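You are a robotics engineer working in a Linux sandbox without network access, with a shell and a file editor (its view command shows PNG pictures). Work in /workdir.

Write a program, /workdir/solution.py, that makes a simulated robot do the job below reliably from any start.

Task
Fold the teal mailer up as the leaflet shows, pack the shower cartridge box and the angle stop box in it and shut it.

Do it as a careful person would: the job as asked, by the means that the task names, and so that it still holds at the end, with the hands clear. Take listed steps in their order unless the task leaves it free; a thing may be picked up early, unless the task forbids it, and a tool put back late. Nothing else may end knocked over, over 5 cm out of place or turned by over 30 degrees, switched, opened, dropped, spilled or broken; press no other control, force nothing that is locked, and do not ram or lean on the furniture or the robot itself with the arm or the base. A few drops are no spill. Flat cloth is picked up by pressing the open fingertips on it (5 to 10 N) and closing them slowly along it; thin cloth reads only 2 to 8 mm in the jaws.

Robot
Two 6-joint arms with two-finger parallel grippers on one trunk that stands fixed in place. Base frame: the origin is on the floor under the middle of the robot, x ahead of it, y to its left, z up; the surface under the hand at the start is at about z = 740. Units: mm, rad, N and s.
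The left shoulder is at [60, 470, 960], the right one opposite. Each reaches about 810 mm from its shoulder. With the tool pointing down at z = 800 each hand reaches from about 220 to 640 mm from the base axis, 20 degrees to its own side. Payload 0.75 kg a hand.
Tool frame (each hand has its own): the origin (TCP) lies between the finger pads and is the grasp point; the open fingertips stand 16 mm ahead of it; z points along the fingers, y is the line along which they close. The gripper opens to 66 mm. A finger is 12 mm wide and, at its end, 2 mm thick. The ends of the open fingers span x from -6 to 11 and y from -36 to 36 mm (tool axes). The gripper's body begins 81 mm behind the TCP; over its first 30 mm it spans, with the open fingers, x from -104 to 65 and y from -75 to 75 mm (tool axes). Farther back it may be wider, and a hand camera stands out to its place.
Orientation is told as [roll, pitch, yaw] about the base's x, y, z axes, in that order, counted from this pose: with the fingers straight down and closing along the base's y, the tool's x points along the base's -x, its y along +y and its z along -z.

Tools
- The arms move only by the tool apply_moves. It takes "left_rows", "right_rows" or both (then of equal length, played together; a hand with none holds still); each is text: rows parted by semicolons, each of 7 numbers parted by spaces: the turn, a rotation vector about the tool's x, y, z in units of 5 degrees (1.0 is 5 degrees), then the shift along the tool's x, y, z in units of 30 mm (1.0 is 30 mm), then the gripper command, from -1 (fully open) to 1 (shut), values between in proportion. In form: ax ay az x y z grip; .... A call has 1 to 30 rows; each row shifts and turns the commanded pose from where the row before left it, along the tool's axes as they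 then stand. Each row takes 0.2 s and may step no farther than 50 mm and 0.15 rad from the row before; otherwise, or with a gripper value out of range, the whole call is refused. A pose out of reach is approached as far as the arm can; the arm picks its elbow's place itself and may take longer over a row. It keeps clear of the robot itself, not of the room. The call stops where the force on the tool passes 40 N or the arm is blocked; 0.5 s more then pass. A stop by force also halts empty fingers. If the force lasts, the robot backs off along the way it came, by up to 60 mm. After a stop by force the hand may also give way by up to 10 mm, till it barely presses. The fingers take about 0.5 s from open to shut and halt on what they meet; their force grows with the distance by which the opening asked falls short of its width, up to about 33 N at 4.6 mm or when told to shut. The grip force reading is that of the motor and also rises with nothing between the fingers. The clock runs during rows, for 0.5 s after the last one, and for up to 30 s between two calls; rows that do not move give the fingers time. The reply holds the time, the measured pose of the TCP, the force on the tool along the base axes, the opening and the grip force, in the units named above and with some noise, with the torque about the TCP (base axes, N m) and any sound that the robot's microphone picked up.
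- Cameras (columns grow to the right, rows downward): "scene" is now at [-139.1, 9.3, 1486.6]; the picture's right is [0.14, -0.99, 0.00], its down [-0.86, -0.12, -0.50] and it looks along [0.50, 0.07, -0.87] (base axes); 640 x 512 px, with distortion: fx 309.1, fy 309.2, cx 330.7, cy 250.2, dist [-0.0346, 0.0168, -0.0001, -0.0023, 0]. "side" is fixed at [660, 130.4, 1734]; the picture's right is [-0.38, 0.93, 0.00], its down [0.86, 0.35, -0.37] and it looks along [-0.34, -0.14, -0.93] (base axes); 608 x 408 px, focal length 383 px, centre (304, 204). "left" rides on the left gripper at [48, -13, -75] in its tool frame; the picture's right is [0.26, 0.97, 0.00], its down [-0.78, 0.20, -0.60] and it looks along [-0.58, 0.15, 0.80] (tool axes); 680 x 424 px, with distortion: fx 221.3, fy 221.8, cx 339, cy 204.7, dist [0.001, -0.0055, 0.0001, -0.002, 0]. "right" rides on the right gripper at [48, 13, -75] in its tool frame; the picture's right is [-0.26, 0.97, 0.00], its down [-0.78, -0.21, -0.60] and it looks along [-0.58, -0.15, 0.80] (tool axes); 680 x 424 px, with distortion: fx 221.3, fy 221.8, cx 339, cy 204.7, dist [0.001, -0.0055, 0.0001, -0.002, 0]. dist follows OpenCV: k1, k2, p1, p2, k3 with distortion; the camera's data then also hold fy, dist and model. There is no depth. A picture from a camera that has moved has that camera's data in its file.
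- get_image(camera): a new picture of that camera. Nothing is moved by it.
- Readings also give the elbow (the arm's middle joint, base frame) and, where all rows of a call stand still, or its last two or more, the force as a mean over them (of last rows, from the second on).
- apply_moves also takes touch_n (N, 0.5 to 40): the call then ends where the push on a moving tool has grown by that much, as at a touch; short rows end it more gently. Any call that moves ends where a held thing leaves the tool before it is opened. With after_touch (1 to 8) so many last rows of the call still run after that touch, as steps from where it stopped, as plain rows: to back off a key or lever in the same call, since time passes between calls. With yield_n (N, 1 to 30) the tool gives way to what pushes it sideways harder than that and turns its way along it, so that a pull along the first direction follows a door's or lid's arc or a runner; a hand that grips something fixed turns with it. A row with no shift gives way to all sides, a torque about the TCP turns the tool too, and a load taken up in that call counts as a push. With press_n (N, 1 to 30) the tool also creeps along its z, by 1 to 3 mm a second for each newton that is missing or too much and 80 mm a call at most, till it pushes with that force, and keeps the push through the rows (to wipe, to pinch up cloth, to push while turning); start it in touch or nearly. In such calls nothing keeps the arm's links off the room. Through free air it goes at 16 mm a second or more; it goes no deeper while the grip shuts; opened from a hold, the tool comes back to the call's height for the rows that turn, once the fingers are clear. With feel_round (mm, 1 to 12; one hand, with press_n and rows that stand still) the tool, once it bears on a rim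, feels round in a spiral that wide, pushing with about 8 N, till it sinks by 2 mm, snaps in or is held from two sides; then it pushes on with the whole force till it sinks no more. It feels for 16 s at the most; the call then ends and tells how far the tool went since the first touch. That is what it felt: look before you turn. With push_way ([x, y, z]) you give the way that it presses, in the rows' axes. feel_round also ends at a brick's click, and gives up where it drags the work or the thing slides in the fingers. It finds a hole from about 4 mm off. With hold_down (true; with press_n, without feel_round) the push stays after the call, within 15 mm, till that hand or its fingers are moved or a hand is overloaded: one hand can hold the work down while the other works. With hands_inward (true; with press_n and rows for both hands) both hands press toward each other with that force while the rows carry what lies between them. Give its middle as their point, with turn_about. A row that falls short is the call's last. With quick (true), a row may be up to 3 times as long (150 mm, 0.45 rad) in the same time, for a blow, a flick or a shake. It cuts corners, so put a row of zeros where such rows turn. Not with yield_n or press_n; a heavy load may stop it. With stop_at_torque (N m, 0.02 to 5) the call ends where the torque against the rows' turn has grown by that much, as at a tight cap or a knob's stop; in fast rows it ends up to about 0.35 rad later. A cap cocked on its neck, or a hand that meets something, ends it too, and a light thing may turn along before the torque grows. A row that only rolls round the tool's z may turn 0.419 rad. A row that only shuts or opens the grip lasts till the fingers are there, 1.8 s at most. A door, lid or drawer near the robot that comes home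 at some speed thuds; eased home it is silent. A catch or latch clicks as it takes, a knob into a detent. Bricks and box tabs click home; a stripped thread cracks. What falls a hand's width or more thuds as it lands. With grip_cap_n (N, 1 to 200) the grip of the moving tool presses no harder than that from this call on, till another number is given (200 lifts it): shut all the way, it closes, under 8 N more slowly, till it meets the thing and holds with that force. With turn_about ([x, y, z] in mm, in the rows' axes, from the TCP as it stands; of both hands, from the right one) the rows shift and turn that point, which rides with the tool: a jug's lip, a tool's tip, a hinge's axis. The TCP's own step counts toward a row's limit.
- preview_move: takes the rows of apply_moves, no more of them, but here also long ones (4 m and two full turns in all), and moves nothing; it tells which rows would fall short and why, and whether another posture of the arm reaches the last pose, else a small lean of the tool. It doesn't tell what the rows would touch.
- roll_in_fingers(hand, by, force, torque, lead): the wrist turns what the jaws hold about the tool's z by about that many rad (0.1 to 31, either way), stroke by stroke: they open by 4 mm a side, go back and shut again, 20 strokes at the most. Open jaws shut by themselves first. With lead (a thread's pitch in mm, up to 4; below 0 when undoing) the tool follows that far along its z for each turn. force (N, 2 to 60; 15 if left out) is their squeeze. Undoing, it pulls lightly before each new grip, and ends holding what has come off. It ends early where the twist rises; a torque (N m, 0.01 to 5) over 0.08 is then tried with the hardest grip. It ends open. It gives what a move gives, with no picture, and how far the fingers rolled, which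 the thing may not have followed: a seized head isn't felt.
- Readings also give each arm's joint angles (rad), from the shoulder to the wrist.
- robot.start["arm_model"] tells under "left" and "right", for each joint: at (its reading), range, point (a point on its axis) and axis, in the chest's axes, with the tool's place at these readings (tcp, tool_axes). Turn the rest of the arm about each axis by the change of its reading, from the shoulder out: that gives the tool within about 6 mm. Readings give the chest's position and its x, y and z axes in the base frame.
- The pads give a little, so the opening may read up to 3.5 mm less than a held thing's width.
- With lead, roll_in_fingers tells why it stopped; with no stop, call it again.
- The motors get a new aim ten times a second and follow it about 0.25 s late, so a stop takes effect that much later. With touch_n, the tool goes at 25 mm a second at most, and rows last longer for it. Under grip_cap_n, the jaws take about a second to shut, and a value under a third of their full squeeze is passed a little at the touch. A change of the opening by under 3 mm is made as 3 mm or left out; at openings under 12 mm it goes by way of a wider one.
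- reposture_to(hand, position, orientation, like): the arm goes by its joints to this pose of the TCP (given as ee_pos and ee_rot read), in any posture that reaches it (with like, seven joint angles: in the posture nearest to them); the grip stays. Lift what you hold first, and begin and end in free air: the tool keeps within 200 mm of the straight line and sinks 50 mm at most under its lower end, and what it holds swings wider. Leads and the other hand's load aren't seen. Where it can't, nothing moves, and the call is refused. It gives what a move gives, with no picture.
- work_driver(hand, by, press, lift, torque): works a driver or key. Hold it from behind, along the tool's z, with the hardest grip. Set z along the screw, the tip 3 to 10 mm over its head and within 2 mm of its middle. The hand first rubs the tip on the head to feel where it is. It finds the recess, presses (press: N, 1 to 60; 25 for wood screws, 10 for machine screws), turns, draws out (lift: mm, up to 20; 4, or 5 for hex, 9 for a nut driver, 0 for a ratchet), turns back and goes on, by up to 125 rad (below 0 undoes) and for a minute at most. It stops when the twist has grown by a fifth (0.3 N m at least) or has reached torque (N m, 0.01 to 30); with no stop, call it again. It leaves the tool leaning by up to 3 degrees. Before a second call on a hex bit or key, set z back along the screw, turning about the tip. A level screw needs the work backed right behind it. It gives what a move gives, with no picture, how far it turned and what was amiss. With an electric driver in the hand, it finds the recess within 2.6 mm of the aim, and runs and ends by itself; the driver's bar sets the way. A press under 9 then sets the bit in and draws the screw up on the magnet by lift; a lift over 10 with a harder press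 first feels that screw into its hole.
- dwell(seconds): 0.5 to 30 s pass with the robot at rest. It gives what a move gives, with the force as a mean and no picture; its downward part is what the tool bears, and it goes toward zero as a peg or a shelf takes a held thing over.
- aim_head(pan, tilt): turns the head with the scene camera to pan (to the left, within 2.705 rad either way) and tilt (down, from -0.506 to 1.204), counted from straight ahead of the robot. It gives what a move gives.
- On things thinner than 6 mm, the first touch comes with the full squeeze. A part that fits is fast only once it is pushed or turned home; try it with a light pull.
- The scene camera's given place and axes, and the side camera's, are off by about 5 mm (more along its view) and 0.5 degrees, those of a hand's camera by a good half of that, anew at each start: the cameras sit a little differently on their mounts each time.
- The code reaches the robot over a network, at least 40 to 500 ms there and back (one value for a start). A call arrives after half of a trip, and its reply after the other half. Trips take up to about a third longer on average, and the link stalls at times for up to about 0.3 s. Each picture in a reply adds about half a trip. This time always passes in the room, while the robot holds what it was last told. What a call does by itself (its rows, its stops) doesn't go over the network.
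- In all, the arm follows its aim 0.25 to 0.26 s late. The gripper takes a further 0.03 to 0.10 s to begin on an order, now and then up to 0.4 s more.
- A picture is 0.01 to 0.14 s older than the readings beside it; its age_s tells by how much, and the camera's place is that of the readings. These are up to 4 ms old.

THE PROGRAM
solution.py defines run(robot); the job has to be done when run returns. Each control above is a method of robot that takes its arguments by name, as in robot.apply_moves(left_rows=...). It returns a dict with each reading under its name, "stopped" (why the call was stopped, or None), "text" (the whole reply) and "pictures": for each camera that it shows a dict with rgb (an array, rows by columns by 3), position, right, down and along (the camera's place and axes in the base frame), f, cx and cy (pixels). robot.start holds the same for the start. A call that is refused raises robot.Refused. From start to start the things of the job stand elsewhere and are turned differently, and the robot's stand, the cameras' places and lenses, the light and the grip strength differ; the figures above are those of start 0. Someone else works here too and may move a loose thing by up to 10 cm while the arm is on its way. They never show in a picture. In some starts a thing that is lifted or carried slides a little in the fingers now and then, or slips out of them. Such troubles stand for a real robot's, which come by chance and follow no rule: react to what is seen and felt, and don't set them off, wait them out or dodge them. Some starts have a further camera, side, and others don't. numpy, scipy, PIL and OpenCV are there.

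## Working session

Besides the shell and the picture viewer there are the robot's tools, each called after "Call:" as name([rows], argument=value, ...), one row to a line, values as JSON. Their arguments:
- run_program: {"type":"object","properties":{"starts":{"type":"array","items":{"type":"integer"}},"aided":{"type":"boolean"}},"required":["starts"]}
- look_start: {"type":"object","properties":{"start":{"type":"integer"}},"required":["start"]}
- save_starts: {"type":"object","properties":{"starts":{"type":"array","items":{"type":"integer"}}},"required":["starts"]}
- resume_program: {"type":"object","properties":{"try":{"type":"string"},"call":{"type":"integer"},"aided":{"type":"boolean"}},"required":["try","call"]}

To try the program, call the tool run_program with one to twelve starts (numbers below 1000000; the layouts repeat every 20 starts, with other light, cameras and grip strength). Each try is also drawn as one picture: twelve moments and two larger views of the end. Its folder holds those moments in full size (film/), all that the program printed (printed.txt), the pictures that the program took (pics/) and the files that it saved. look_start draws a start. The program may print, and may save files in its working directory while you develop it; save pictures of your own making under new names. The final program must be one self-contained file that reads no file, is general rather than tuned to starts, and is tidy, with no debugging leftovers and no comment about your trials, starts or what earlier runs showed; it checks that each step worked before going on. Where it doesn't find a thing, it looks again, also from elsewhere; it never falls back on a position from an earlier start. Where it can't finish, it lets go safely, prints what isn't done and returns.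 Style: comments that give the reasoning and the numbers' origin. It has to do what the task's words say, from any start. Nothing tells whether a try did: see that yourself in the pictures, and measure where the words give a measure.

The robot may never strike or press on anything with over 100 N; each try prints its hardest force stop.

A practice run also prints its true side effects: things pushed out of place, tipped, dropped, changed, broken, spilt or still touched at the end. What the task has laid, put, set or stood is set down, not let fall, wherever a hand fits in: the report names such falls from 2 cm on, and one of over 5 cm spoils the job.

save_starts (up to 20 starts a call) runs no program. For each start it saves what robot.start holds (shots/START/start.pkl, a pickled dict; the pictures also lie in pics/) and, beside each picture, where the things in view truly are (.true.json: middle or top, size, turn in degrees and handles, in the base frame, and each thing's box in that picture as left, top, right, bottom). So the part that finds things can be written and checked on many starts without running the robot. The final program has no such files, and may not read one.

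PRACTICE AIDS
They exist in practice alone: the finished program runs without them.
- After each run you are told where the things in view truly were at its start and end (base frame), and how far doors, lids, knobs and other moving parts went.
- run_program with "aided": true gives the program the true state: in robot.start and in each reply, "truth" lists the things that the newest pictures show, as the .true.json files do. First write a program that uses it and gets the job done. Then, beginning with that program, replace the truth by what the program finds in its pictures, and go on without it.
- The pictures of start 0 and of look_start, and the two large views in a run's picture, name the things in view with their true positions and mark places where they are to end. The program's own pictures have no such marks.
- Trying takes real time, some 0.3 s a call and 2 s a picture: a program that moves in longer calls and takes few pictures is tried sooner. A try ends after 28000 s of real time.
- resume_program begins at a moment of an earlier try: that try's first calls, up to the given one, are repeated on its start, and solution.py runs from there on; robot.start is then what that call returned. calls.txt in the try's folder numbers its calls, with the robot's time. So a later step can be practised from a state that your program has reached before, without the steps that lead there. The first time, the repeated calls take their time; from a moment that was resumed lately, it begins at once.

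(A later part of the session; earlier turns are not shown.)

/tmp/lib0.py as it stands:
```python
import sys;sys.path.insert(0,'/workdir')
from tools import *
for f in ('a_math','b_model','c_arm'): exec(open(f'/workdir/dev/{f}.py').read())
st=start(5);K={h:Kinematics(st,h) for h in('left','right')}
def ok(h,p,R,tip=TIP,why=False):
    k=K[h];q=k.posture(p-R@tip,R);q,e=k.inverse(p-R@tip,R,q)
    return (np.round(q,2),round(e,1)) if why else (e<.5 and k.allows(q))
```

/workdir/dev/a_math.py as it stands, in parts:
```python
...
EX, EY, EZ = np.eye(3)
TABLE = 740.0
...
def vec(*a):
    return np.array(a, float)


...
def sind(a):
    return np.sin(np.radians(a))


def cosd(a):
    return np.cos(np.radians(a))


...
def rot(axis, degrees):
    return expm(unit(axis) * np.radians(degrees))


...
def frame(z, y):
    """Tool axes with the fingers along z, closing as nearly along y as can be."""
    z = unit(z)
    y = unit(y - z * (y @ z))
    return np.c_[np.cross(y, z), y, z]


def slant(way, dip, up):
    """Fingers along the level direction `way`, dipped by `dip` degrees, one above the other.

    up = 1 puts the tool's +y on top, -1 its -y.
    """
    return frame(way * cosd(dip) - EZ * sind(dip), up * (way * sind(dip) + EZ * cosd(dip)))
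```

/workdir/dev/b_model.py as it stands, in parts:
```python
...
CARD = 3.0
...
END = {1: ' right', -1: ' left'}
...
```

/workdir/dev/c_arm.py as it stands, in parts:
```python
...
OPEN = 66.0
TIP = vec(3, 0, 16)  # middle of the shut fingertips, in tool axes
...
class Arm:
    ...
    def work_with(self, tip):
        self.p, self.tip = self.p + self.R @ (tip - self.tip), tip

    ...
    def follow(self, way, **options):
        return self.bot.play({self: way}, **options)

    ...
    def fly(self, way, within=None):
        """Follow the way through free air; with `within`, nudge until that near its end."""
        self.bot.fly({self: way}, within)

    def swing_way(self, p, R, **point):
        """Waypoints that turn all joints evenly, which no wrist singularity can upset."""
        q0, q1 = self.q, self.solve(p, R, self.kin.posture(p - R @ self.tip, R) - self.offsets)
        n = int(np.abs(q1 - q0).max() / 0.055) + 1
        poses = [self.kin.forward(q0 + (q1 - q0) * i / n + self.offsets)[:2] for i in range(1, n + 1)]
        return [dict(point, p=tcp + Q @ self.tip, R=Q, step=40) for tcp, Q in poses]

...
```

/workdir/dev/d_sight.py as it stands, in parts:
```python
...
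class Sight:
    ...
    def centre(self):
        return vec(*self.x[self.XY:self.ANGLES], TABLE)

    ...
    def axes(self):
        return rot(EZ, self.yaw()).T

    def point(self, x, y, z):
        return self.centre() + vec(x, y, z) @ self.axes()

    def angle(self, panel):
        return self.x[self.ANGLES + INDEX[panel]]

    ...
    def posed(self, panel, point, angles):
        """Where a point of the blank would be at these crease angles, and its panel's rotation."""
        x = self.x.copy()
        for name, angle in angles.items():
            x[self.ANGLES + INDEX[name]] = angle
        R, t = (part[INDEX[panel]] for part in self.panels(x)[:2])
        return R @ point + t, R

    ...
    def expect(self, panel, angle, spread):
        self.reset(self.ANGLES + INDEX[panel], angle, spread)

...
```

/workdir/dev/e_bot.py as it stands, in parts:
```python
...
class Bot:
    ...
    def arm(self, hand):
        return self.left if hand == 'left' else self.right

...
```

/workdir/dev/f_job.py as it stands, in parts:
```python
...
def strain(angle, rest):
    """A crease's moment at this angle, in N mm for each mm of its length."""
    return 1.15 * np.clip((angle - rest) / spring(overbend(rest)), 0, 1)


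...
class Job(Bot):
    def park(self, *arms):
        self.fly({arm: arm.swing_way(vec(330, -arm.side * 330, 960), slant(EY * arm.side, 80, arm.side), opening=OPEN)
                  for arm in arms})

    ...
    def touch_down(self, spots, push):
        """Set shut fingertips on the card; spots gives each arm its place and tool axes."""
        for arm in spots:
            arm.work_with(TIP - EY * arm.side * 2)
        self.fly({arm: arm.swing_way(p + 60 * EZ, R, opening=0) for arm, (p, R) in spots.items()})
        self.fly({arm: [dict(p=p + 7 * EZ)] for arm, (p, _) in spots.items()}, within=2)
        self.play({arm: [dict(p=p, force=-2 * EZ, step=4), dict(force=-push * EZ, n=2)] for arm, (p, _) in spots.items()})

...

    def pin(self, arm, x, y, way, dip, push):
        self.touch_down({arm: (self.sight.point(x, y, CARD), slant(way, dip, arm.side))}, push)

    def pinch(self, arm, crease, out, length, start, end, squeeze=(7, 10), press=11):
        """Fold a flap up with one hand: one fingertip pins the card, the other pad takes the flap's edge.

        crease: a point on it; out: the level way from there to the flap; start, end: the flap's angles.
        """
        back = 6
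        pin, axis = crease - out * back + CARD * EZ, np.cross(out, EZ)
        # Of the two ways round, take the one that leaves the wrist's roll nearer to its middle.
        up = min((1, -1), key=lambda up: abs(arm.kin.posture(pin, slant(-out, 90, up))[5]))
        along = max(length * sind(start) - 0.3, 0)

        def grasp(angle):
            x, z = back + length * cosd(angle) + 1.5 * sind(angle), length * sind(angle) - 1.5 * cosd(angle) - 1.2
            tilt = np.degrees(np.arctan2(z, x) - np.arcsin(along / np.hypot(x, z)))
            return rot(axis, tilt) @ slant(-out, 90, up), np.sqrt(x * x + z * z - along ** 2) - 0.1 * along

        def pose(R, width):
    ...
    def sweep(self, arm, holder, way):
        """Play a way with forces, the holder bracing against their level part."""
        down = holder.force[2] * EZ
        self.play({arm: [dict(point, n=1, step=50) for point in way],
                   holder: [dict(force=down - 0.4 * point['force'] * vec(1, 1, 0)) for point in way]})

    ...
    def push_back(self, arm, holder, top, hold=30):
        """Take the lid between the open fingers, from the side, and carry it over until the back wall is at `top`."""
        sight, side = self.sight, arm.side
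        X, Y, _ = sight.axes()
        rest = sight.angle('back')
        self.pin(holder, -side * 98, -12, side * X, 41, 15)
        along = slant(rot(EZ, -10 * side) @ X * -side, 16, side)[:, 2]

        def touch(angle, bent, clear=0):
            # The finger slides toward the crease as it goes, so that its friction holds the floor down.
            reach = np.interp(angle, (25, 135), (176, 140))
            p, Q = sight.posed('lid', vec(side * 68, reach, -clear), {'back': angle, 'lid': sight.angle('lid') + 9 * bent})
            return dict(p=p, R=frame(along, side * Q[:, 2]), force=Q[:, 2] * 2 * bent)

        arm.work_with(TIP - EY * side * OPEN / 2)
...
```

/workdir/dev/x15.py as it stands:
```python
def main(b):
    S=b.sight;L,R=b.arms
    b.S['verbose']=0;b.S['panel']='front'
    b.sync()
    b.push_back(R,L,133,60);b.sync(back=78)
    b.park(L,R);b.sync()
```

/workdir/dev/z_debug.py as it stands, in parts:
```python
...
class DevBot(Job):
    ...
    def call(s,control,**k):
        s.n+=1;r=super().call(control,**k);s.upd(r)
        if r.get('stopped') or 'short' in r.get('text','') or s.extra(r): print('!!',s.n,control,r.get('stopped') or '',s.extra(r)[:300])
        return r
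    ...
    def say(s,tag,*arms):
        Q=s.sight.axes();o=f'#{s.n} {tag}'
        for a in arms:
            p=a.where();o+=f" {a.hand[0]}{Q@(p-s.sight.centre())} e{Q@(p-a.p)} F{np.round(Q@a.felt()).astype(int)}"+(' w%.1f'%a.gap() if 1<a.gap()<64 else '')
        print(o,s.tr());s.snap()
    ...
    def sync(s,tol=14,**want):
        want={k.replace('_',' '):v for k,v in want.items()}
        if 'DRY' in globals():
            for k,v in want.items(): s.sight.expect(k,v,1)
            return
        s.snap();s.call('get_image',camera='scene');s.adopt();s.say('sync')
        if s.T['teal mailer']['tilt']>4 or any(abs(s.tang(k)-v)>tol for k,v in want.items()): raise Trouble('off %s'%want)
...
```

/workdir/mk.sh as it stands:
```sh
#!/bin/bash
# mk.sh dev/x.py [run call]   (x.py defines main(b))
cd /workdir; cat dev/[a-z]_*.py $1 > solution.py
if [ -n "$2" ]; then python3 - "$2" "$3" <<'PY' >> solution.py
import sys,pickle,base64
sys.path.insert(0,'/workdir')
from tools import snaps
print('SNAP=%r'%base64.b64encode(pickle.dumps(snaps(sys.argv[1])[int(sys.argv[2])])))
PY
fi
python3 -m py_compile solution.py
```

```bash
cd /workdir && cat > /tmp/t1.py <<'E'
exec(open('/tmp/lib0.py').read())
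X,Y=-EY,EX
for dip in (16,25):
  for hd in (-10,0,10):
    along=slant(rot(EZ,hd)@-X,dip,1)[:,2]
    for s in (1,-1):
        o=[]
        for a in (23,60,90,133):
            n=EZ*cosd(a)-Y*sind(a);p=vec(403,-80,741)+110*(Y*cosd(a)+EZ*sind(a))
            q,e=ok('right',p,frame(along,s*n),TIP-EY*s*33,True);o.append(f'{q[3:]}{e}')
        print(dip,hd,s,*o)
print(K['right'].low,K['right'].high)
E
python3 /tmp/t1.py
```

```text
16 -10 1 [ 1.93  0.98 -1.36]0.0 [ 2.04  0.97 -2.14]0.0 [ 2.21  1.   -2.83]0.0 [2.45 1.18 2.47]0.0
16 -10 -1 [1.95 0.98 1.75]0.0 [2.06 0.98 0.97]0.0 [2.21 1.02 0.3 ]0.0 [ 2.43  1.19 -0.67]0.0
16 0 1 [ 1.69  1.09 -1.23]0.0 [ 1.78  1.07 -1.98]0.0 [ 1.92  1.07 -2.65]0.0 [2.14 1.17 2.6 ]0.0
16 0 -1 [1.7  1.09 1.89]0.0 [1.79 1.07 1.14]0.0 [1.92 1.08 0.47]0.0 [ 2.13  1.17 -0.55]0.0
16 10 1 [ 1.5   1.23 -1.09]0.0 [ 1.57  1.19 -1.83]0.0 [ 1.67  1.17 -2.49]0.0 [1.86 1.19 2.73]0.0
16 10 -1 [1.51 1.22 2.02]0.0 [1.58 1.2  1.29]0.0 [1.67 1.17 0.63]0.0 [ 1.85  1.19 -0.41]0.0
25 -10 1 [ 1.76  0.82 -1.22]0.0 [ 1.88  0.79 -2.02]0.0 [ 2.08  0.8  -2.7 ]0.0 [2.4  0.94 2.58]0.0
25 -10 -1 [1.78 0.82 1.9 ]0.0 [1.91 0.8  1.1 ]0.0 [2.09 0.81 0.42]0.0 [ 2.39  0.95 -0.57]0.0
25 0 1 [ 1.53  0.96 -1.1 ]0.0 [ 1.63  0.92 -1.84]0.0 [ 1.78  0.9  -2.49]0.0 [2.08 0.96 2.74]0.0
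25 0 -1 [1.55 0.95 2.02]0.0 [1.64 0.92 1.27]0.0 [1.79 0.91 0.63]0.0 [ 2.07  0.97 -0.4 ]0.0
25 10 1 [ 1.36  1.12 -0.99]0.0 [ 1.43  1.07 -1.7 ]0.0 [ 1.54  1.03 -2.32]0.0 [1.79 1.01 2.9 ]0.0
25 10 -1 [1.37 1.11 2.12]0.0 [1.44 1.07 1.42]0.0 [1.55 1.03 0.8 ]0.0 [ 1.78  1.02 -0.25]0.0
[-3.05433 -1.81514  0.03491 -3.05433 -1.8326  -3.05433] [3.05433 1.22173 3.10669 3.05433 2.19911 3.05433]
```

```bash
cd /workdir && python3 - <<'E'
s=open('dev/f_job.py').read()
s=s.replace("""            return dict(p=p, R=frame(along, side * Q[:, 2]), force=Q[:, 2] * 2 * bent)""","""            roll = np.interp(angle, (25, 135), (35, 92))  # as far as the wrist's range allows
            return dict(p=p, R=frame(along, side * rot(X, roll) @ EZ), force=Q[:, 2] * 2 * bent)""")
open('dev/f_job.py','w').write(s)
E
./mk.sh dev/x15.py 034 102; python3 dry.py 5 2>&1 | tail -12
```

```text
dry ok ['TROUBLE the right hand cannot reach [348. -79. 814.]', 'END 110 fel=-1 or=1 fer=-1 ol=1 front=80 back=23 M=(351 -11 742 y-89 t0)']
```

```bash
cd /workdir && python3 - <<'E'
s=open('dev/f_job.py').read()
s=s.replace("(35, 92))","(35, 86))").replace("rot(EZ, -10 * side) @ X * -side, 16, side","rot(EZ, -5 * side) @ X * -side, 16, side")
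open('dev/f_job.py','w').write(s)
E
./mk.sh dev/x15.py 034 102; python3 dry.py 5 2>&1 | tail -12
```

```text
   ** CLOSE 115 ['main:984', 'push_back:868'] {'left finger in flight outer left': 10}
dry ok ['END 117 fel=-1 or=1 fer=-1 ol=1 front=80 back=23 M=(351 -11 742 y-89 t0)']
```

Call:
resume_program(try="034_start5", call=102, aided=true)

```text
start 5: the program ran to its end; ended at 349 s after 18 calls; force stops 0; side effects: none; picture: runs/035_start5/film.png
truly, at the start (base frame, mm): teal mailer middle [402.0, -22.0, 741.0], turned -88.0 degrees; shower cartridge box middle [488.0, 238.0, 757.0], turned -36.0 degrees; teal mailer inside top [406.0, -22.0, 743.0], turned -88.0 degrees; angle stop box middle [405.0, -358.0, 756.0], turned 173.0 degrees; teal mailer right inner wall middle [407.0, -198.0, 741.0], turned to 0.0 degrees (shut 90.0, open 0.0); teal mailer left front ear middle [323.0, 88.0, 741.0], turned to -0.0 degrees (shut 90.0, open 0.0); teal mailer right wall top middle [406.0, -170.0, 741.0], turned to -0.0 degrees (shut 90.0, open 0.0); teal mailer right outer wall middle [405.0, -141.0, 741.0], turned to -0.0 degrees (shut 90.0, open 0.0); teal mailer right front ear middle [330.0, -137.0, 741.0], turned to -0.0 degrees (shut 90.0, open 0.0); teal mailer left wall top middle [398.0, 126.0, 741.0], turned to -0.0 degrees (shut 90.0, open 0.0); teal mailer left inner wall middle [397.0, 154.0, 741.0], turned to 0.0 degrees (shut 90.0, open 0.0); teal mailer left outer wall middle [398.0, 97.0, 741.0], turned to -0.0 degrees (shut 90.0, open 0.0); teal mailer right back ear middle [481.0, -132.0, 741.0], turned to 0.0 degrees (shut 90.0, open 0.0); teal mailer front wall middle [325.0, -24.0, 741.0], turned to 0.0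 degrees (shut 90.0, open 0.0); teal mailer left back ear middle [474.0, 92.0, 741.0], turned to 0.0 degrees (shut 90.0, open 0.0); teal mailer right lid wing middle [558.0, -118.0, 741.0], turned to 0.0 degrees (shut 90.0, open 0.0)
truly, at the end (base frame, mm): teal mailer middle [350.0, -11.0, 742.0], turned -90.0 degrees; shower cartridge box middle [488.0, 238.0, 757.0], turned -36.0 degrees; teal mailer inside top [354.0, -11.0, 743.0], turned -90.0 degrees; angle stop box middle [405.0, -358.0, 756.0], turned 173.0 degrees; teal mailer right lid wing middle [416.0, -111.0, 842.0], turned to 1.4 degrees (shut 90.0, open 0.0); teal mailer right inner wall middle [351.0, -187.0, 742.0], turned to -0.0 degrees (shut 90.0, open 0.0); teal mailer right wall top middle [351.0, -159.0, 742.0], turned to -0.0 degrees (shut 90.0, open 0.0); teal mailer right front ear middle [294.0, -124.0, 765.0], turned to -1.3 degrees (shut 90.0, open 0.0); teal mailer left inner wall middle [349.0, 165.0, 742.0], turned to -0.0 degrees (shut 90.0, open 0.0); teal mailer left lid wing middle [411.0, 89.0, 843.0], turned to 14.4 degrees (shut 90.0, open 0.0); teal mailer right back ear middle [406.0, -123.0, 765.0], turned to -0.9 degrees (shut 90.0, open 0.0); teal mailer right outer wall middle [350.0, -130.0, 742.0], turned to 0.1 degrees (shut 90.0, open 0.0); teal mailer left wall top middle [349.0, 137.0, 742.0], turned to 0.0 degrees (shut 90.0, open 0.0); teal mailer tuck flap middle [425.0, -11.0, 913.0], turned to 0.0 degrees (shut 90.0, open 0.0); teal mailer left front ear middle [293.0, 101.0, 765.0], turned to -0.9 degrees (shut 90.0, open 0.0); teal mailer left back ear middle [405.0, 101.0, 765.0], turned to -0.9 degrees (shut 90.0, open 0.0)
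truly, parts that move: teal mailer right inner wall turns from 90 (shut) to 0 (open) degrees: 0 at the start, 0 to 0 on the way, -0 at the end; teal mailer left front ear turns from 90 (shut) to 0 (open) degrees: -0 at the start, -2 to -0 on the way, -0.9 at the end; teal mailer right wall top turns from 90 (shut) to 0 (open) degrees: -0 at the start, -0 to -0 on the way, -0 at the end; teal mailer right outer wall turns from 90 (shut) to 0 (open) degrees: -0 at the start, -0 to 1.8 on the way, 0.1 at the end; teal mailer right front ear turns from 90 (shut) to 0 (open) degrees: -0 at the start, -2 to -0 on the way, -1.3 at the end; teal mailer left wall top turns from 90 (shut) to 0 (open) degrees: -0 at the start, -0 to -0 on the way, 0 at the end; teal mailer left inner wall turns from 90 (shut) to 0 (open) degrees: 0 at the start, 0 to 0 on the way, -0 at the end; teal mailer left outer wall turns from 90 (shut) to 0 (open) degrees: -0 at the start, -0 to 2.6 on the way, -0 at the end
#103 sync 
#110 push 57 r[ 70.  111.4 102.6] e[2.  4.9 1.4] F[-2  6 -4] l[-98.1 -14.3   1.8] e[-0.1 -2.3 -1.2] F[ 1 -1 18] ol=2 wr=6 back=56 lid=6 M=(349 -11 745 y-90 t2)
#111 push 95 r[ 69.8  41.4 105.1] e[1.8 5.1 3.3] F[-1  5 -2] l[-98.2 -14.4   1.8] e[-0.2 -2.4 -1.2] F[ 1 -1 17] ol=0 wr=2 lid=7 M=(348 -12 741 y-91 t0)
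#112 push 133 r[67.4 -9.9 63.7] e[-0.6  2.6  0.3] F[-1  3  4] l[-98.2 -14.4   1.8] e[-0.2 -2.4 -1.2] F[ 2  0 17] or=0 bel=-1 wl=-10 lid=4 M=(347 -12 741 y-91 t0)
#113 held r[ 67.6 -12.9  60.8] e[-0.4 -0.3 -2.5] F[-1  1  3] ber=-4 bel=-4
#114 held r[ 67.6 -13.6  60.1] e[-0.4 -1.1 -3.3] F[-1  1  4] ber=-5 bel=-5
#115 back r[ 67.8 106.   99.7] e[-0.2  1.7 -0.9] F[ 2 -5  2] l[-98.4 -14.2   1.8] e[-0.4 -2.2 -1.2] F[ 0  2 19] ber=-1 bel=-1 wr=1 back=81 wl=14 lid=1 M=(350 -11 742 y-90 t0)
#116 back 
#117 sync 
#120 sync 
END 120 fel=-1 fer=-1 ber=-1 front=80 bel=-1 wr=1 back=81 wl=14 lid=1 M=(350 -11 742 y-90 t0)
```

View /workdir/runs/035_start5/film.png

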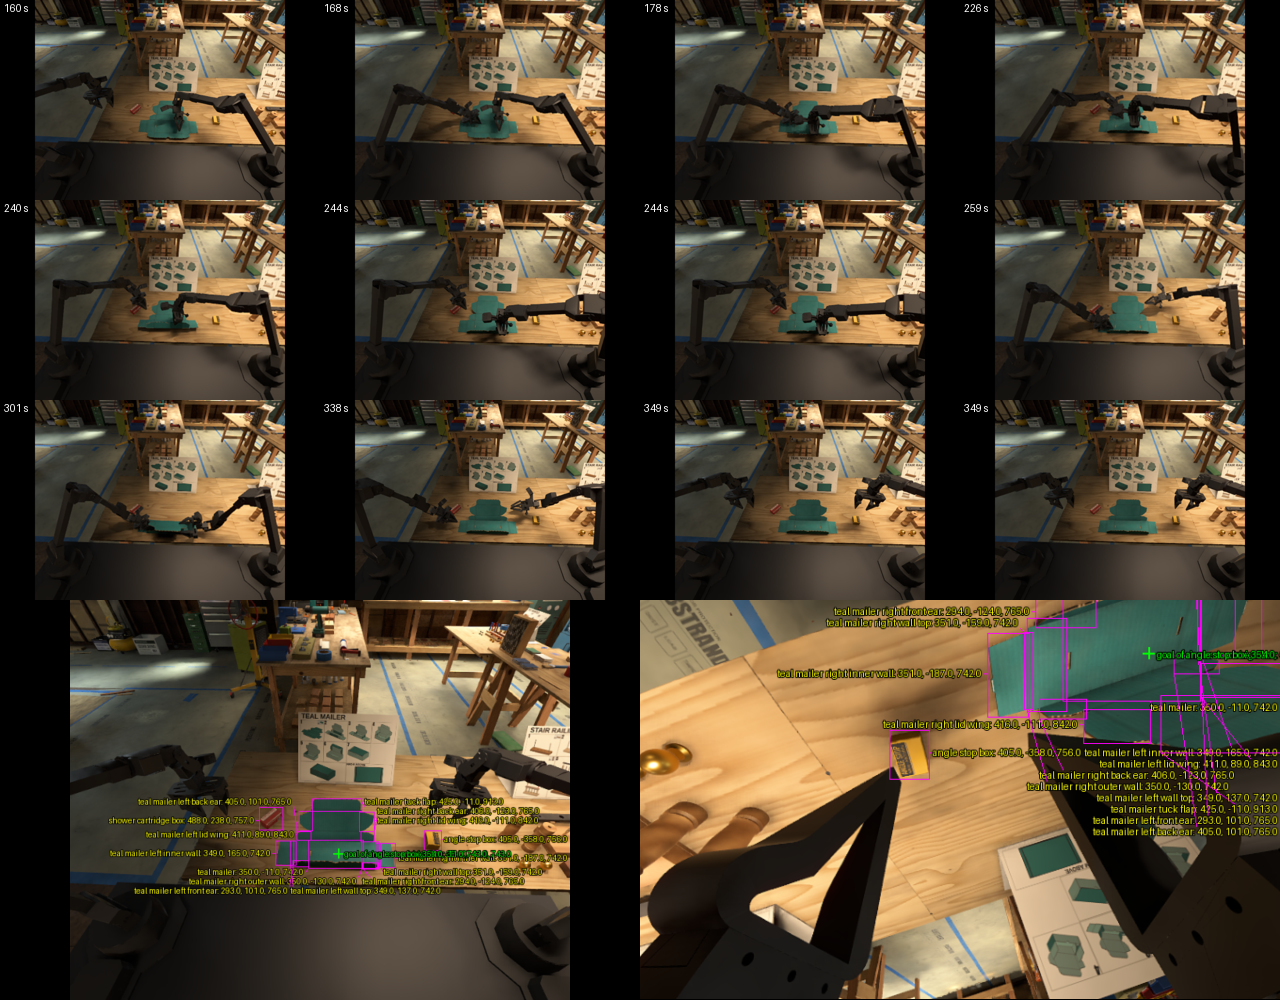

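```bash
cd /workdir
python3 - <<'E'
s=open('dev/f_job.py').read()
s=s.replace("self.pin(holder, -side * 98, -12, side * X, 41, 15)","self.pin(holder, -side * 114, -12, side * X, 41, 15)")
s+='''
    def unpin(self, holder):
        back = -holder.R[:, 2]
        return [dict(n=2), dict(p=holder.p + 8 * back, step=4), dict(p=holder.p + 110 * back)]

    def push_ears(self, arm, holder, top=150, hold=20):
        """Fold one side's ears in with the open fingers side by side; in the end they wedge both ears at once."""
        sight, side = self.sight, arm.side
        X, Y, _ = sight.axes()
        self.pin(holder, -side * 114, -5, side * X, 41, 15)
        R = frame(slant(-side * X, 36, 1)[:, 2], Y * side)
        R = min((R, R @ rot(EZ, 180)), key=lambda R: R[2, 0])
        arm.work_with(TIP)

        def touch(wall, angle):
            way, ear = (1 if wall == 'back' else -1), wall + ' ear' + END[side]
            # Sliding down the ear, the finger's friction holds the floor on the table.
            height = np.interp(angle, (0, top), (29, 17))
            p, Q = sight.posed(ear, vec(side * 124, way * (51.5 + height), 0), {ear: angle})
            x, y, z = sight.axes() @ (p - Q[:, 2] * np.interp(angle, (90, 150), (0, 2.5)) - sight.centre())
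            opening = min(2 * way * y, OPEN)
            return dict(p=sight.point(x, y - way * opening / 2, z), opening=opening, force=-1.5 * side * X * (angle > 45))

        for wall, last in (('back', 125), ('front', top)):
            first = touch(wall, -16)
            clear = first['p'] + side * 45 * X
            arm.fly(arm.swing_way(clear + 50 * EZ, R, opening=OPEN) if wall == 'back' else [dict(p=arm.p + side * 45 * X, opening=OPEN)])
            arm.fly([dict(p=clear), dict(p=first['p'])], within=3)
            for part in np.array_split(np.linspace(-10, last, 27), 3):
                self.sweep(arm, holder, [touch(wall, angle) for angle in part])
                self.say('ear %.0f' % part[-1], arm, holder)
            if wall == 'front':
                self.call('dwell', seconds=hold)
                self.say('held', arm)
            self.sweep(arm, holder, [dict(touch(wall, angle), force=0 * EZ) for angle in np.linspace(last, 45, 10)])
            self.say('ear', arm)
        self.fly({arm: [dict(p=arm.p + side * 30 * X + 20 * EZ), dict(p=arm.p + side * 60 * X + 80 * EZ)], holder: self.unpin(holder)})
        for wall in ('front', 'back'):
            sight.expect(wall + ' ear' + END[side], 90, 8)
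'''
open('dev/f_job.py','w').write(s)
E
cat > dev/x15.py <<'E'
def main(b):
    S=b.sight;L,R=b.arms
    b.S['verbose']=0;b.S['panel']='front'
    b.sync()
    b.push_ears(R,L);b.sync(tol=25,front_ear_right=90,back_ear_right=90)
    b.push_ears(L,R);b.sync(tol=25,front_ear_left=90,back_ear_left=90)
    b.park(L,R);b.sync()
E
./mk.sh dev/x15.py 035 120; python3 dry.py 5 2>&1 | tail -22
```

```text
   ** CLOSE 138 ['main:1023', 'push_ears:939'] {'left finger in flight outer left': 11}
   ** CLOSE 152 ['push_ears:932', 'sweep:801'] {'left wing left': 10}
   ** CLOSE 154 ['push_ears:937', 'sweep:801'] {'left wing left': 11}
   ** CLOSE 155 ['main:1024', 'push_ears:939'] {'right finger in flight outer right': 10}
dry ok ['END 157 fel=-1 fer=-1 ber=-1 front=80 bel=-1 wr=1 back=81 wl=14 lid=1 M=(350 -11 742 y-90 t0)']
```

Call:
resume_program(try="035_start5", call=120, aided=true)

```text
start 5: the program ran to its end; ended at 500 s after 41 calls; force stops 0; side effects: none; picture: runs/036_start5/film.png
truly, at the start (base frame, mm): teal mailer middle [402.0, -22.0, 741.0], turned -88.0 degrees; shower cartridge box middle [488.0, 238.0, 757.0], turned -36.0 degrees; teal mailer inside top [406.0, -22.0, 743.0], turned -88.0 degrees; angle stop box middle [405.0, -358.0, 756.0], turned 173.0 degrees; teal mailer right inner wall middle [407.0, -198.0, 741.0], turned to 0.0 degrees (shut 90.0, open 0.0); teal mailer left front ear middle [323.0, 88.0, 741.0], turned to -0.0 degrees (shut 90.0, open 0.0); teal mailer right wall top middle [406.0, -170.0, 741.0], turned to -0.0 degrees (shut 90.0, open 0.0); teal mailer right outer wall middle [405.0, -141.0, 741.0], turned to -0.0 degrees (shut 90.0, open 0.0); teal mailer right front ear middle [330.0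, -137.0, 741.0], turned to -0.0 degrees (shut 90.0, open 0.0); teal mailer left wall top middle [398.0, 126.0, 741.0], turned to -0.0 degrees (shut 90.0, open 0.0); teal mailer left inner wall middle [397.0, 154.0, 741.0], turned to 0.0 degrees (shut 90.0, open 0.0); teal mailer left outer wall middle [398.0, 97.0, 741.0], turned to -0.0 degrees (shut 90.0, open 0.0); teal mailer right back ear middle [481.0, -132.0, 741.0], turned to 0.0 degrees (shut 90.0, open 0.0); teal mailer front wall middle [325.0, -24.0, 741.0], turned to 0.0 degrees (shut 90.0, open 0.0); teal mailer left back ear middle [474.0, 92.0, 741.0], turned to 0.0 degrees (shut 90.0, open 0.0); teal mailer right lid wing middle [558.0, -118.0, 741.0], turned to 0.0 degrees (shut 90.0, open 0.0)
truly, at the end (base frame, mm): teal mailer middle [349.0, -11.0, 742.0], turned -90.0 degrees; shower cartridge box middle [488.0, 238.0, 757.0], turned -36.0 degrees; teal mailer inside top [353.0, -11.0, 743.0], turned -90.0 degrees; angle stop box middle [405.0, -358.0, 756.0], turned 173.0 degrees; teal mailer right lid wing middle [429.0, -111.0, 839.0], turned to 1.4 degrees (shut 90.0, open 0.0); teal mailer right inner wall middle [350.0, -187.0, 742.0], turned to -0.0 degrees (shut 90.0, open 0.0); teal mailer left inner wall middle [349.0, 165.0, 742.0], turned to -0.0 degrees (shut 90.0, open 0.0); teal mailer right wall top middle [350.0, -159.0, 742.0], turned to 0.1 degrees (shut 90.0, open 0.0); teal mailer left lid wing middle [425.0, 89.0, 840.0], turned to 14.4 degrees (shut 90.0, open 0.0); teal mailer left wall top middle [349.0, 137.0, 742.0], turned to 0.1 degrees (shut 90.0, open 0.0); teal mailer right front ear middle [312.0, -102.0, 771.0], turned to 86.7 degrees (shut 90.0, open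 0.0); teal mailer right outer wall middle [349.0, -130.0, 741.0], turned to -0.0 degrees (shut 90.0, open 0.0); teal mailer right back ear middle [387.0, -102.0, 771.0], turned to 86.2 degrees (shut 90.0, open 0.0); teal mailer left outer wall middle [349.0, 108.0, 741.0], turned to -0.0 degrees (shut 90.0, open 0.0); teal mailer left front ear middle [311.0, 79.0, 771.0], turned to 90.4 degrees (shut 90.0, open 0.0); teal mailer left back ear middle [386.0, 82.0, 771.0], turned to 82.7 degrees (shut 90.0, open 0.0)
truly, parts that move: teal mailer right inner wall turns from 90 (shut) to 0 (open) degrees: 0 at the start, 0 to 0 on the way, -0 at the end; teal mailer left front ear turns from 90 (shut) to 0 (open) degrees: -0 at the start, -0.9 to 151 on the way, 90.4 at the end; teal mailer right wall top turns from 90 (shut) to 0 (open) degrees: -0 at the start, -0 to 0.1 on the way, 0.1 at the end; teal mailer right outer wall turns from 90 (shut) to 0 (open) degrees: -0 at the start, -0 to 1.1 on the way, -0 at the end; teal mailer right front ear turns from 90 (shut) to 0 (open) degrees: -0 at the start, -1.3 to 145.1 on the way, 86.7 at the end; teal mailer left wall top turns from 90 (shut) to 0 (open) degrees: -0 at the start, -0 to 0.1 on the way, 0.1 at the end; teal mailer left inner wall turns from 90 (shut) to 0 (open) degrees: 0 at the start, 0 to 0 on the way, -0 at the end; teal mailer left outer wall turns from 90 (shut) to 0 (open) degrees: -0 at the start, -0 to 2 on the way, -0 at the end
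#121 sync 
#128 ear 32 r[123.7  12.9  31.9] e[3.9 6.6 1.7] F[ 1  3 -4] l[-114.    -6.5    2. ] e[ 0.  -1.5 -1. ] F[ 1  2 18] ber=15 M=(349 -11 742 y-90 t0)
#129 ear 78 r[99.5  3.6 29.7] e[1.2 3.6 0.6] F[ 4 -2  2] w45.4 l[-114.1   -6.6    1.9] e[-0.1 -1.6 -1.1] F[ 0  1 17] ber=74
#130 ear 125 r[73.2  0.4 24.5] e[ 0.3  0.4 -0.3] F[ 4 -3  3] w51.2 l[-114.1   -6.6    1.9] e[-0.1 -1.6 -1.1] F[ 1  1 16] ber=123
#131 ear r[114.7   1.2  31.7] e[-0.4  1.2  1.6] F[-1  2 -4] ber=64
#134 ear 39 r[118.5  -4.1  27.8] e[ 1.3 -1.4 -2.6] F[ 3 -4  3] l[-114.1   -6.6    2. ] e[-0.1 -1.6 -1. ] F[ 3  3 18] fer=33 M=(349 -11 741 y-90 t0)
#135 ear 95 r[90.4  0.1 26.5] e[ 1.5  0.1 -1.7] F[ 5 -3  3] w43.4 l[-114.1   -6.6    1.9] e[-0.1 -1.6 -1.1] F[-1  3 18] fer=93 ber=93 M=(349 -11 742 y-90 t0)
#136 ear 150 r[64.1  0.1 20.6] e[ 1.5  1.3 -1.1] F[ 4 -2  3] l[-114.1   -6.6    1.9] e[-0.1 -1.6 -1.1] F[ 0  2 19] fer=143 ber=141 front=74 back=74
#137 held r[61.6  0.4 20.6] e[-1.   1.5 -1. ] F[ 2 -1  1] fer=145 ber=144 M=(349 -11 741 y-90 t0)
#138 ear r[114.1  -1.2  29.9] e[-1.  -1.2 -0.5] F[-2  3 -4] fer=87 ber=86 M=(349 -11 742 y-90 t0)
#140 sync 
#146 ear 32 l[-123.5   15.4   31.4] e[-3.7  5.5 -0.1] F[ 1  5 -4] r[113.5  -6.7   1.2] e[-0.5 -1.7 -1.8] F[ 0  1 20] or=1 bel=15 M=(349 -11 742 y-90 t1)
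#147 ear 78 l[-100.8    4.5   32.1] e[-2.4  4.5 -0.4] F[-5 -2  2] w52.5 r[113.5  -6.8   1.3] e[-0.5 -1.8 -1.7] F[ 0 -1 19] bel=70 M=(349 -11 743 y-90 t1)
#148 ear 125 l[-72.3   0.4  27.3] e[ 0.6  0.4 -0.6] F[-4 -3  2] w56.3 r[113.4  -6.8   1.3] e[-0.6 -1.8 -1.7] F[ 0 -1 19] or=0 bel=126 M=(349 -11 742 y-90 t0)
#149 ear l[-114.9    3.6   31.7] e[ 0.2  0.1 -0.6] F[-1 -3  3] bel=64
#152 ear 39 l[-116.8  -11.    30.2] e[ 0.5 -5.  -1.7] F[-4 -4  3] r[113.5  -6.7   1.3] e[-0.5 -1.7 -1.7] F[-2  0 19] fel=20 or=1 M=(349 -11 742 y-90 t1)
#153 ear 95 l[-88.6   1.8  31.8] e[0.3 1.8 0.4] F[-4 -3  2] w48.0 r[113.5  -6.7   1.3] e[-0.5 -1.7 -1.7] F[-1  1 19] fel=97 front=79 bel=96 M=(349 -11 743 y-90 t1)
#154 ear 150 l[-61.6  -2.8  24.1] e[0.9 0.6 0.7] F[-3 -1  3] w63.4 r[113.5  -6.7   1.3] e[-0.5 -1.7 -1.7] F[-1  1 17] fel=149 or=0 front=74 bel=138 M=(349 -11 741 y-90 t0)
#155 held l[-60.4  -3.5  22.9] e[ 2.2 -0.1 -0.6] F[-2  0  1] w63.5 fel=151 bel=139
#156 ear l[-112.5   -3.5   32.5] e[ 2.6 -0.2  0.3] F[ 2  3 -3] w63.7 fel=90 bel=83 M=(349 -11 742 y-90 t0)
#158 sync 
#161 sync front=72
END 161 fel=90 fer=87 ber=86 front=72 bel=83 wr=1 back=74 wl=14 lid=1 M=(349 -11 742 y-90 t0)
```

```bash
cd /workdir
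cat > /tmp/t1.py <<'E'
exec(open('/tmp/lib0.py').read())
X,Y=-EY,EX
for name,p in (('edge',vec(330,-210,745)),('top',vec(330,-90,830)),('in',vec(330,-100,760)),('pin',vec(330,-45,743))):
  for lean in (0,10,20):
    o=[]
    for dip in (41,50,60,70,80,90,105):
        R=rot(X,lean)@slant(-X,dip,1)
        q,e=ok('right',p,R,TIP,True);o.append(f'{dip}:{q[3]:.1f},{q[4]:.2f},{q[5]:.1f}'+('' if ok('right',p,R) else '!'))
    print(name,lean,*o)
E
python3 /tmp/t1.py
```

```text
edge 0 41:1.7,0.80,-1.2 50:1.6,0.63,-1.0 60:1.2,0.48,-0.6 70:0.8,0.43,-0.1 80:0.3,0.51,0.4 90:0.0,0.66,0.8 105:-0.2,0.95,1.0
edge 10 41:1.9,0.79,-1.6 50:1.9,0.58,-1.4 60:1.8,0.36,-1.2 70:1.0,0.20,-0.3 80:0.0,0.29,0.7 90:-0.3,0.50,1.1 105:-0.4,0.83,1.2
edge 20 41:2.2,0.85,-1.9 50:2.3,0.63,-1.9 60:2.5,0.38,-1.9 70:2.8,0.12,-2.2 80:-1.0,0.16,1.8 90:-0.8,0.41,1.6 105:-0.7,0.76,1.6
top 0 41:1.6,0.63,-0.7 50:1.2,0.55,-0.3 60:0.7,0.57,0.2 70:0.4,0.69,0.6 80:0.1,0.87,0.8 90:0.0,1.08,0.9 105:-0.1,1.40,1.1
top 10 41:1.8,0.53,-1.0 50:1.4,0.38,-0.6 60:0.7,0.35,0.2 70:0.2,0.50,0.7 80:-0.1,0.71,1.0 90:-0.2,0.94,1.1 105:-0.3,1.29,1.2
top 20 41:2.2,0.49,-1.5 50:2.0,0.26,-1.2 60:0.6,0.13,0.3 70:-0.2,0.34,1.1 80:-0.4,0.59,1.3 90:-0.4,0.84,1.4 105:-0.5,1.20,1.4
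in 0 41:1.8,0.67,-1.0 50:1.5,0.51,-0.7 60:1.0,0.44,-0.1 70:0.5,0.51,0.4 80:0.2,0.68,0.8 90:0.0,0.89,0.9 105:-0.1,1.22,1.1
in 10 41:2.1,0.63,-1.4 50:1.9,0.41,-1.1 60:1.3,0.24,-0.4 70:0.3,0.30,0.6 80:-0.1,0.51,1.0 90:-0.2,0.75,1.2 105:-0.3,1.11,1.2
in 20 41:2.4,0.65,-1.8 50:2.5,0.41,-1.7 60:2.5,0.14,-1.7 70:-0.6,0.14,1.4 80:-0.5,0.40,1.5 90:-0.5,0.66,1.5 105:-0.5,1.04,1.5
pin 0 41:1.9,0.60,-0.9 50:1.5,0.46,-0.6 60:0.9,0.43,0.1 70:0.4,0.54,0.6 80:0.1,0.74,0.8 90:0.0,0.98,1.0 105:-0.1,1.36,1.1
pin 10 41:2.2,0.56,-1.3 50:1.9,0.35,-1.0 60:1.1,0.21,-0.1 70:0.2,0.35,0.8 80:-0.1,0.58,1.1 90:-0.2,0.84,1.2 105:-0.3,1.24,1.2
pin 20 41:2.5,0.58,-1.7 50:2.6,0.34,-1.7 60:2.7,0.06,-1.8 70:-0.5,0.21,1.5 80:-0.5,0.49,1.5 90:-0.5,0.75,1.5 105:-0.5,1.16,1.4
```

```bash
cd /workdir && python3 - <<'E'
s=open('dev/f_job.py').read()
s=s.replace("def pinch(self, arm, crease, out, length, start, end, squeeze=(7, 10), press=11):","def pinch(self, arm, crease, out, length, start, end, up=None, squeeze=(7, 10), press=11):")
s=s.replace("        up = min((1, -1), key=lambda up:","        up = up or min((1, -1), key=lambda up:")
s=s.replace("""    def pin(self, arm, x, y, way, dip, push):
        self.touch_down({arm: (self.sight.point(x, y, CARD), slant(way, dip, arm.side))}, push)""","""    def pin(self, arm, x, y, way, dip, push, flip=1):
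        self.touch_down({arm: (self.sight.point(x, y, CARD), slant(way, dip, arm.side * flip))}, push)""")
s=s.replace("""        for arm in spots:
            arm.work_with(TIP - EY * arm.side * 2)
        self.fly({arm: arm.swing_way(p + 60 * EZ, R, opening=0) for arm, (p, R) in spots.items()})""","""        for arm, (_, R) in spots.items():
            arm.work_with(TIP - EY * np.sign(R[2, 1]) * 2)
        self.fly({arm: arm.swing_way(p + 70 * EZ, R, opening=0) for arm, (p, R) in spots.items()})""")
s+='''
    def side_edge(self, side, angles, y=0):
        """The side flap's free edge at these angles of its three creases."""
        return self.sight.posed('inner' + END[side], vec(side * 199.8, y, 0),
                                {name + END[side]: angle for name, angle in zip(('outer', 'rim', 'inner'), angles)})

    def raise_side(self, arm, holder):
        """Run the lower of the open fingers under the side flap and lift it upright."""
        sight, side = self.sight, arm.side
        X = sight.axes()[0] * side
        rests = vec(*(sight.angle(name + END[side]) for name in ('outer', 'rim', 'inner')))
        dip = 30

        def touch(outer, bent, depth=20):
            angles = vec(outer, *(rests[1:] + 8 * bent))
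            edge, Q = self.side_edge(side, angles, -10)
            slope = max(angles.sum(), dip - 6)
            p = edge - depth * (X * cosd(slope) + EZ * sind(slope))
            return dict(p=np.r_[p[:2], max(p[2], TABLE + 2)], force=Q[:, 2] * 1.3 * bent)

        arm.work_with(TIP - EY * side * OPEN / 2)
        first = touch(rests[0], 0)['p']
        first[2] = max(first[2] - 8, TABLE + 2)
        arm.fly(arm.swing_way(first + 35 * X + 50 * EZ, slant(-X, dip, side), opening=OPEN))
        arm.fly([dict(p=first + 35 * X + 4 * EZ)], within=1.5)
        arm.follow([dict(p=first + 30 * X, force=-1.5 * EZ), dict(p=first, step=4)])
        self.say('under', arm)
        for part in np.array_split(np.linspace(rests[0], 97, 24), 3):
            self.sweep(arm, holder, [touch(angle, strain(angle, rests[0]) / 1.15) for angle in part])
            self.say('side %.0f' % part[-1], arm, holder)
        self.call('dwell', seconds=10)
        self.sweep(arm, holder, [touch(angle, 0) for angle in np.linspace(90, 35, 10)])
        arm.fly([dict(p=arm.p + 45 * X), dict(p=arm.p + 55 * X + 70 * EZ)])
        sight.expect('outer' + END[side], 50, 6)
        self.say('side')

    def roll_side(self, arm, holder):
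        """One finger rolls the inner wall over; the other then closes on the outer wall from outside."""
        sight, side = self.sight, arm.side
        X = sight.axes()[0] * side
        rests = vec(*(sight.angle(name + END[side]) for name in ('outer', 'rim', 'inner')))

        def touch(angles, clear=0):
            total = sum(angles)
            dip, depth = np.interp(total, (180, 250), (70, 90)), np.interp(total, (180, 270), (15, 21))
            edge, Q = self.side_edge(side, angles, -12)
            slope = max(total, dip + 17)
            tip = edge - depth * (X * cosd(slope) + EZ * sind(slope)) + clear * X
            R = slant(-X, dip, -side)
            outward = -side * R[:, 1] * -1
            thick = np.interp(total, (150, 210), (2, 0))
            opening = min((95 - (tip - sight.centre()) @ X) / sind(dip), OPEN) if total > 175 else OPEN
            return dict(p=tip + outward * (opening / 2 + thick), R=R, opening=opening,
                        force=Q[:, 2] * np.interp(total, (rests.sum(), 120, 180, 230), (0, 2, 3, 0)))

        arm.work_with(TIP)
        first = touch(rests, 14)
        arm.fly(arm.swing_way(first['p'] + 50 * EZ, first['R'], opening=OPEN))
        arm.fly([dict(p=first['p'])], within=2)
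        stages = [rests, (90, rests[1] + 10, rests[2] + 10), (90, 90, max(rests[2] + 15, 35)), (90, 90, 62), (90, 90, 90)]
        for a, b in zip(stages, stages[1:]):
            for part in np.array_split(np.linspace(a, b, 13)[1:], 2):
                self.sweep(arm, holder, [touch(angles) for angles in part])
                self.say('roll %s' % part[-1], arm, holder)
        arm.follow([dict(opening=0, n=4)], grip_cap_n=20)
        self.say('shut', arm)
        arm.follow([dict(opening=30, n=3)])
        self.say('open', arm)
        self.fly({arm: [dict(p=arm.p + 70 * EZ)], holder: self.unpin(holder)})
        for name in ('outer', 'rim', 'inner'):
            sight.expect(name + END[side], 90, 3)
'''
open('dev/f_job.py','w').write(s)
E
cat > dev/x15.py <<'E'
def main(b):
    S=b.sight;L,R=b.arms
    b.S['verbose']=0
    b.sync()
    for A,H in ((R,L),):
        s=A.side;e=END[s];b.S['panel']='inner'+e
        b.pinch(A,S.point(s*148,-22,0),S.axes()[0]*s,51.8,0,36,up=-s);b.sync(**{'inner'+e:8})
        b.pin(H,-s*45,-22,S.axes()[0]*s,72,15,-1)
        b.raise_side(A,H);b.sync(**{'outer'+e:50})
        b.roll_side(A,H);b.sync(**{'outer'+e:90,'rim'+e:90,'inner'+e:90})
    b.park(L,R);b.sync()
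E
./mk.sh dev/x15.py 036 161; python3 dry.py 5 2>&1 | tail -22
```

```text
   ** CLOSE 170 ['main:1096', 'pinch:786'] {'right front ear right': 6}
   ** CLOSE 171 ['main:1096', 'pinch:794'] {'right front ear right': 7}
dry ok ['TROUBLE the right hand cannot reach [ 337. -215.  799.]', 'END 188 fel=90 fer=87 ber=86 front=72 bel=83 wr=1 back=74 wl=14 lid=1 M=(349 -11 742 y-90 t0)']
```

```bash
cd /workdir && cat > /tmp/t1.py <<'E'
exec(open('/tmp/lib0.py').read())
X,Y=-EY,EX
for p in (vec(337,-215,799),vec(337,-240,742),vec(337,-200,860),vec(357,-215,799)):
  for hd in (0,-10,-20):
    o=[]
    for dip in (30,40,50):
        R=slant(rot(EZ,hd)@-X,dip,1)
        q,e=ok('right',p,R,TIP-EY*33,True);o.append(f'{dip}:{q}'+('' if ok('right',p,R,TIP-EY*33) else '!'))
    print(p,hd,*o)
E
python3 /tmp/t1.py
```

```text
[ 337. -215.  799.] 0 30:[ 0.29  0.41  2.33  1.61  0.98 -1.1 ] 40:[ 0.38  0.33  2.3   1.47  0.8  -0.88] 50:[ 0.47  0.29  2.25  1.23  0.65 -0.57]
[ 337. -215.  799.] -10 30:[ 0.33  0.37  2.43  1.86  0.91 -1.19] 40:[ 0.42  0.29  2.38  1.71  0.7  -0.95] 50:[ 0.5   0.25  2.31  1.4   0.53 -0.57]
[ 337. -215.  799.] -20 30:[ 0.4   0.34  2.52  2.16  0.87 -1.3 ] 40:[ 0.48  0.26  2.45  2.    0.61 -1.05] 50:[ 0.55  0.22  2.36  1.62  0.41 -0.6 ]
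[ 337. -240.  742.] 0 30:[ 0.21  0.61  2.31  1.65  1.02 -1.32] 40:[ 0.3   0.52  2.31  1.59  0.82 -1.16] 50:[ 0.39  0.45  2.28  1.44  0.64 -0.91]
[ 337. -240.  742.] -10 30:[ 0.24  0.59  2.41  1.91  1.   -1.42] 40:[ 0.33  0.49  2.4   1.86  0.77 -1.25] 50:[ 0.43  0.43  2.35  1.69  0.56 -0.99]
[ 337. -240.  742.] -20 30:[ 0.3   0.58  2.5   2.19  1.01 -1.52] 40:[ 0.39  0.47  2.47  2.16  0.75 -1.35] 50:[ 0.47  0.41  2.41  1.99  0.5  -1.09]
[ 337. -200.  860.] 0 30:[ 0.34  0.22  2.3   1.5   0.96 -0.84] 40:[ 0.42  0.16  2.25  1.3   0.81 -0.57] 50:[ 0.51  0.14  2.18  1.01  0.72 -0.24]
[ 337. -200.  860.] -10 30:[ 0.39  0.16  2.4   1.72  0.84 -0.89] 40:[ 0.46  0.1   2.33  1.46  0.67 -0.57] 50:[ 0.55  0.09  2.24  1.07  0.58 -0.14]
[ 337. -200.  860.] -20 30:[ 0.46  0.1   2.49  2.    0.72 -0.99] 40:[ 0.53  0.06  2.4   1.67  0.52 -0.61] 50:[ 0.59  0.06  2.29  1.12  0.43 -0.02]
[ 357. -215.  799.] 0 30:[ 0.28  0.44  2.25  1.57  0.99 -1.05] 40:[ 0.35  0.37  2.23  1.42  0.81 -0.83] 50:[ 0.44  0.32  2.18  1.18  0.68 -0.53]
[ 357. -215.  799.] -10 30:[ 0.31  0.4   2.36  1.81  0.91 -1.14] 40:[ 0.39  0.32  2.31  1.64  0.71 -0.89] 50:[ 0.47  0.29  2.24  1.33  0.56 -0.52]
[ 357. -215.  799.] -20 30:[ 0.37  0.36  2.45  2.1   0.85 -1.24] 40:[ 0.44  0.29  2.39  1.92  0.61 -0.99] 50:[ 0.51  0.26  2.3   1.53  0.43 -0.53]
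```

```bash
cd /workdir && sed -i 's/np.interp(total, (180, 250), (70, 90))/np.interp(total, (70, 130, 180, 250), (78, 70, 70, 90))/; s/outward = -side \* R\[:, 1\] \* -1/outward = side * R[:, 1]/' dev/f_job.py; ./mk.sh dev/x15.py 036 161; python3 dry.py 5 2>&1 | tail -22
```

```text
   ** CLOSE 170 ['main:1096', 'pinch:786'] {'right front ear right': 6}
   ** CLOSE 171 ['main:1096', 'pinch:794'] {'right front ear right': 7}
   ** CLOSE 193 ['roll_side:1004', 'sweep:801'] {'right inner right': 9}
dry ok ['END 202 fel=90 fer=87 ber=86 front=72 bel=83 wr=1 back=74 wl=14 lid=1 M=(349 -11 742 y-90 t0)']
```

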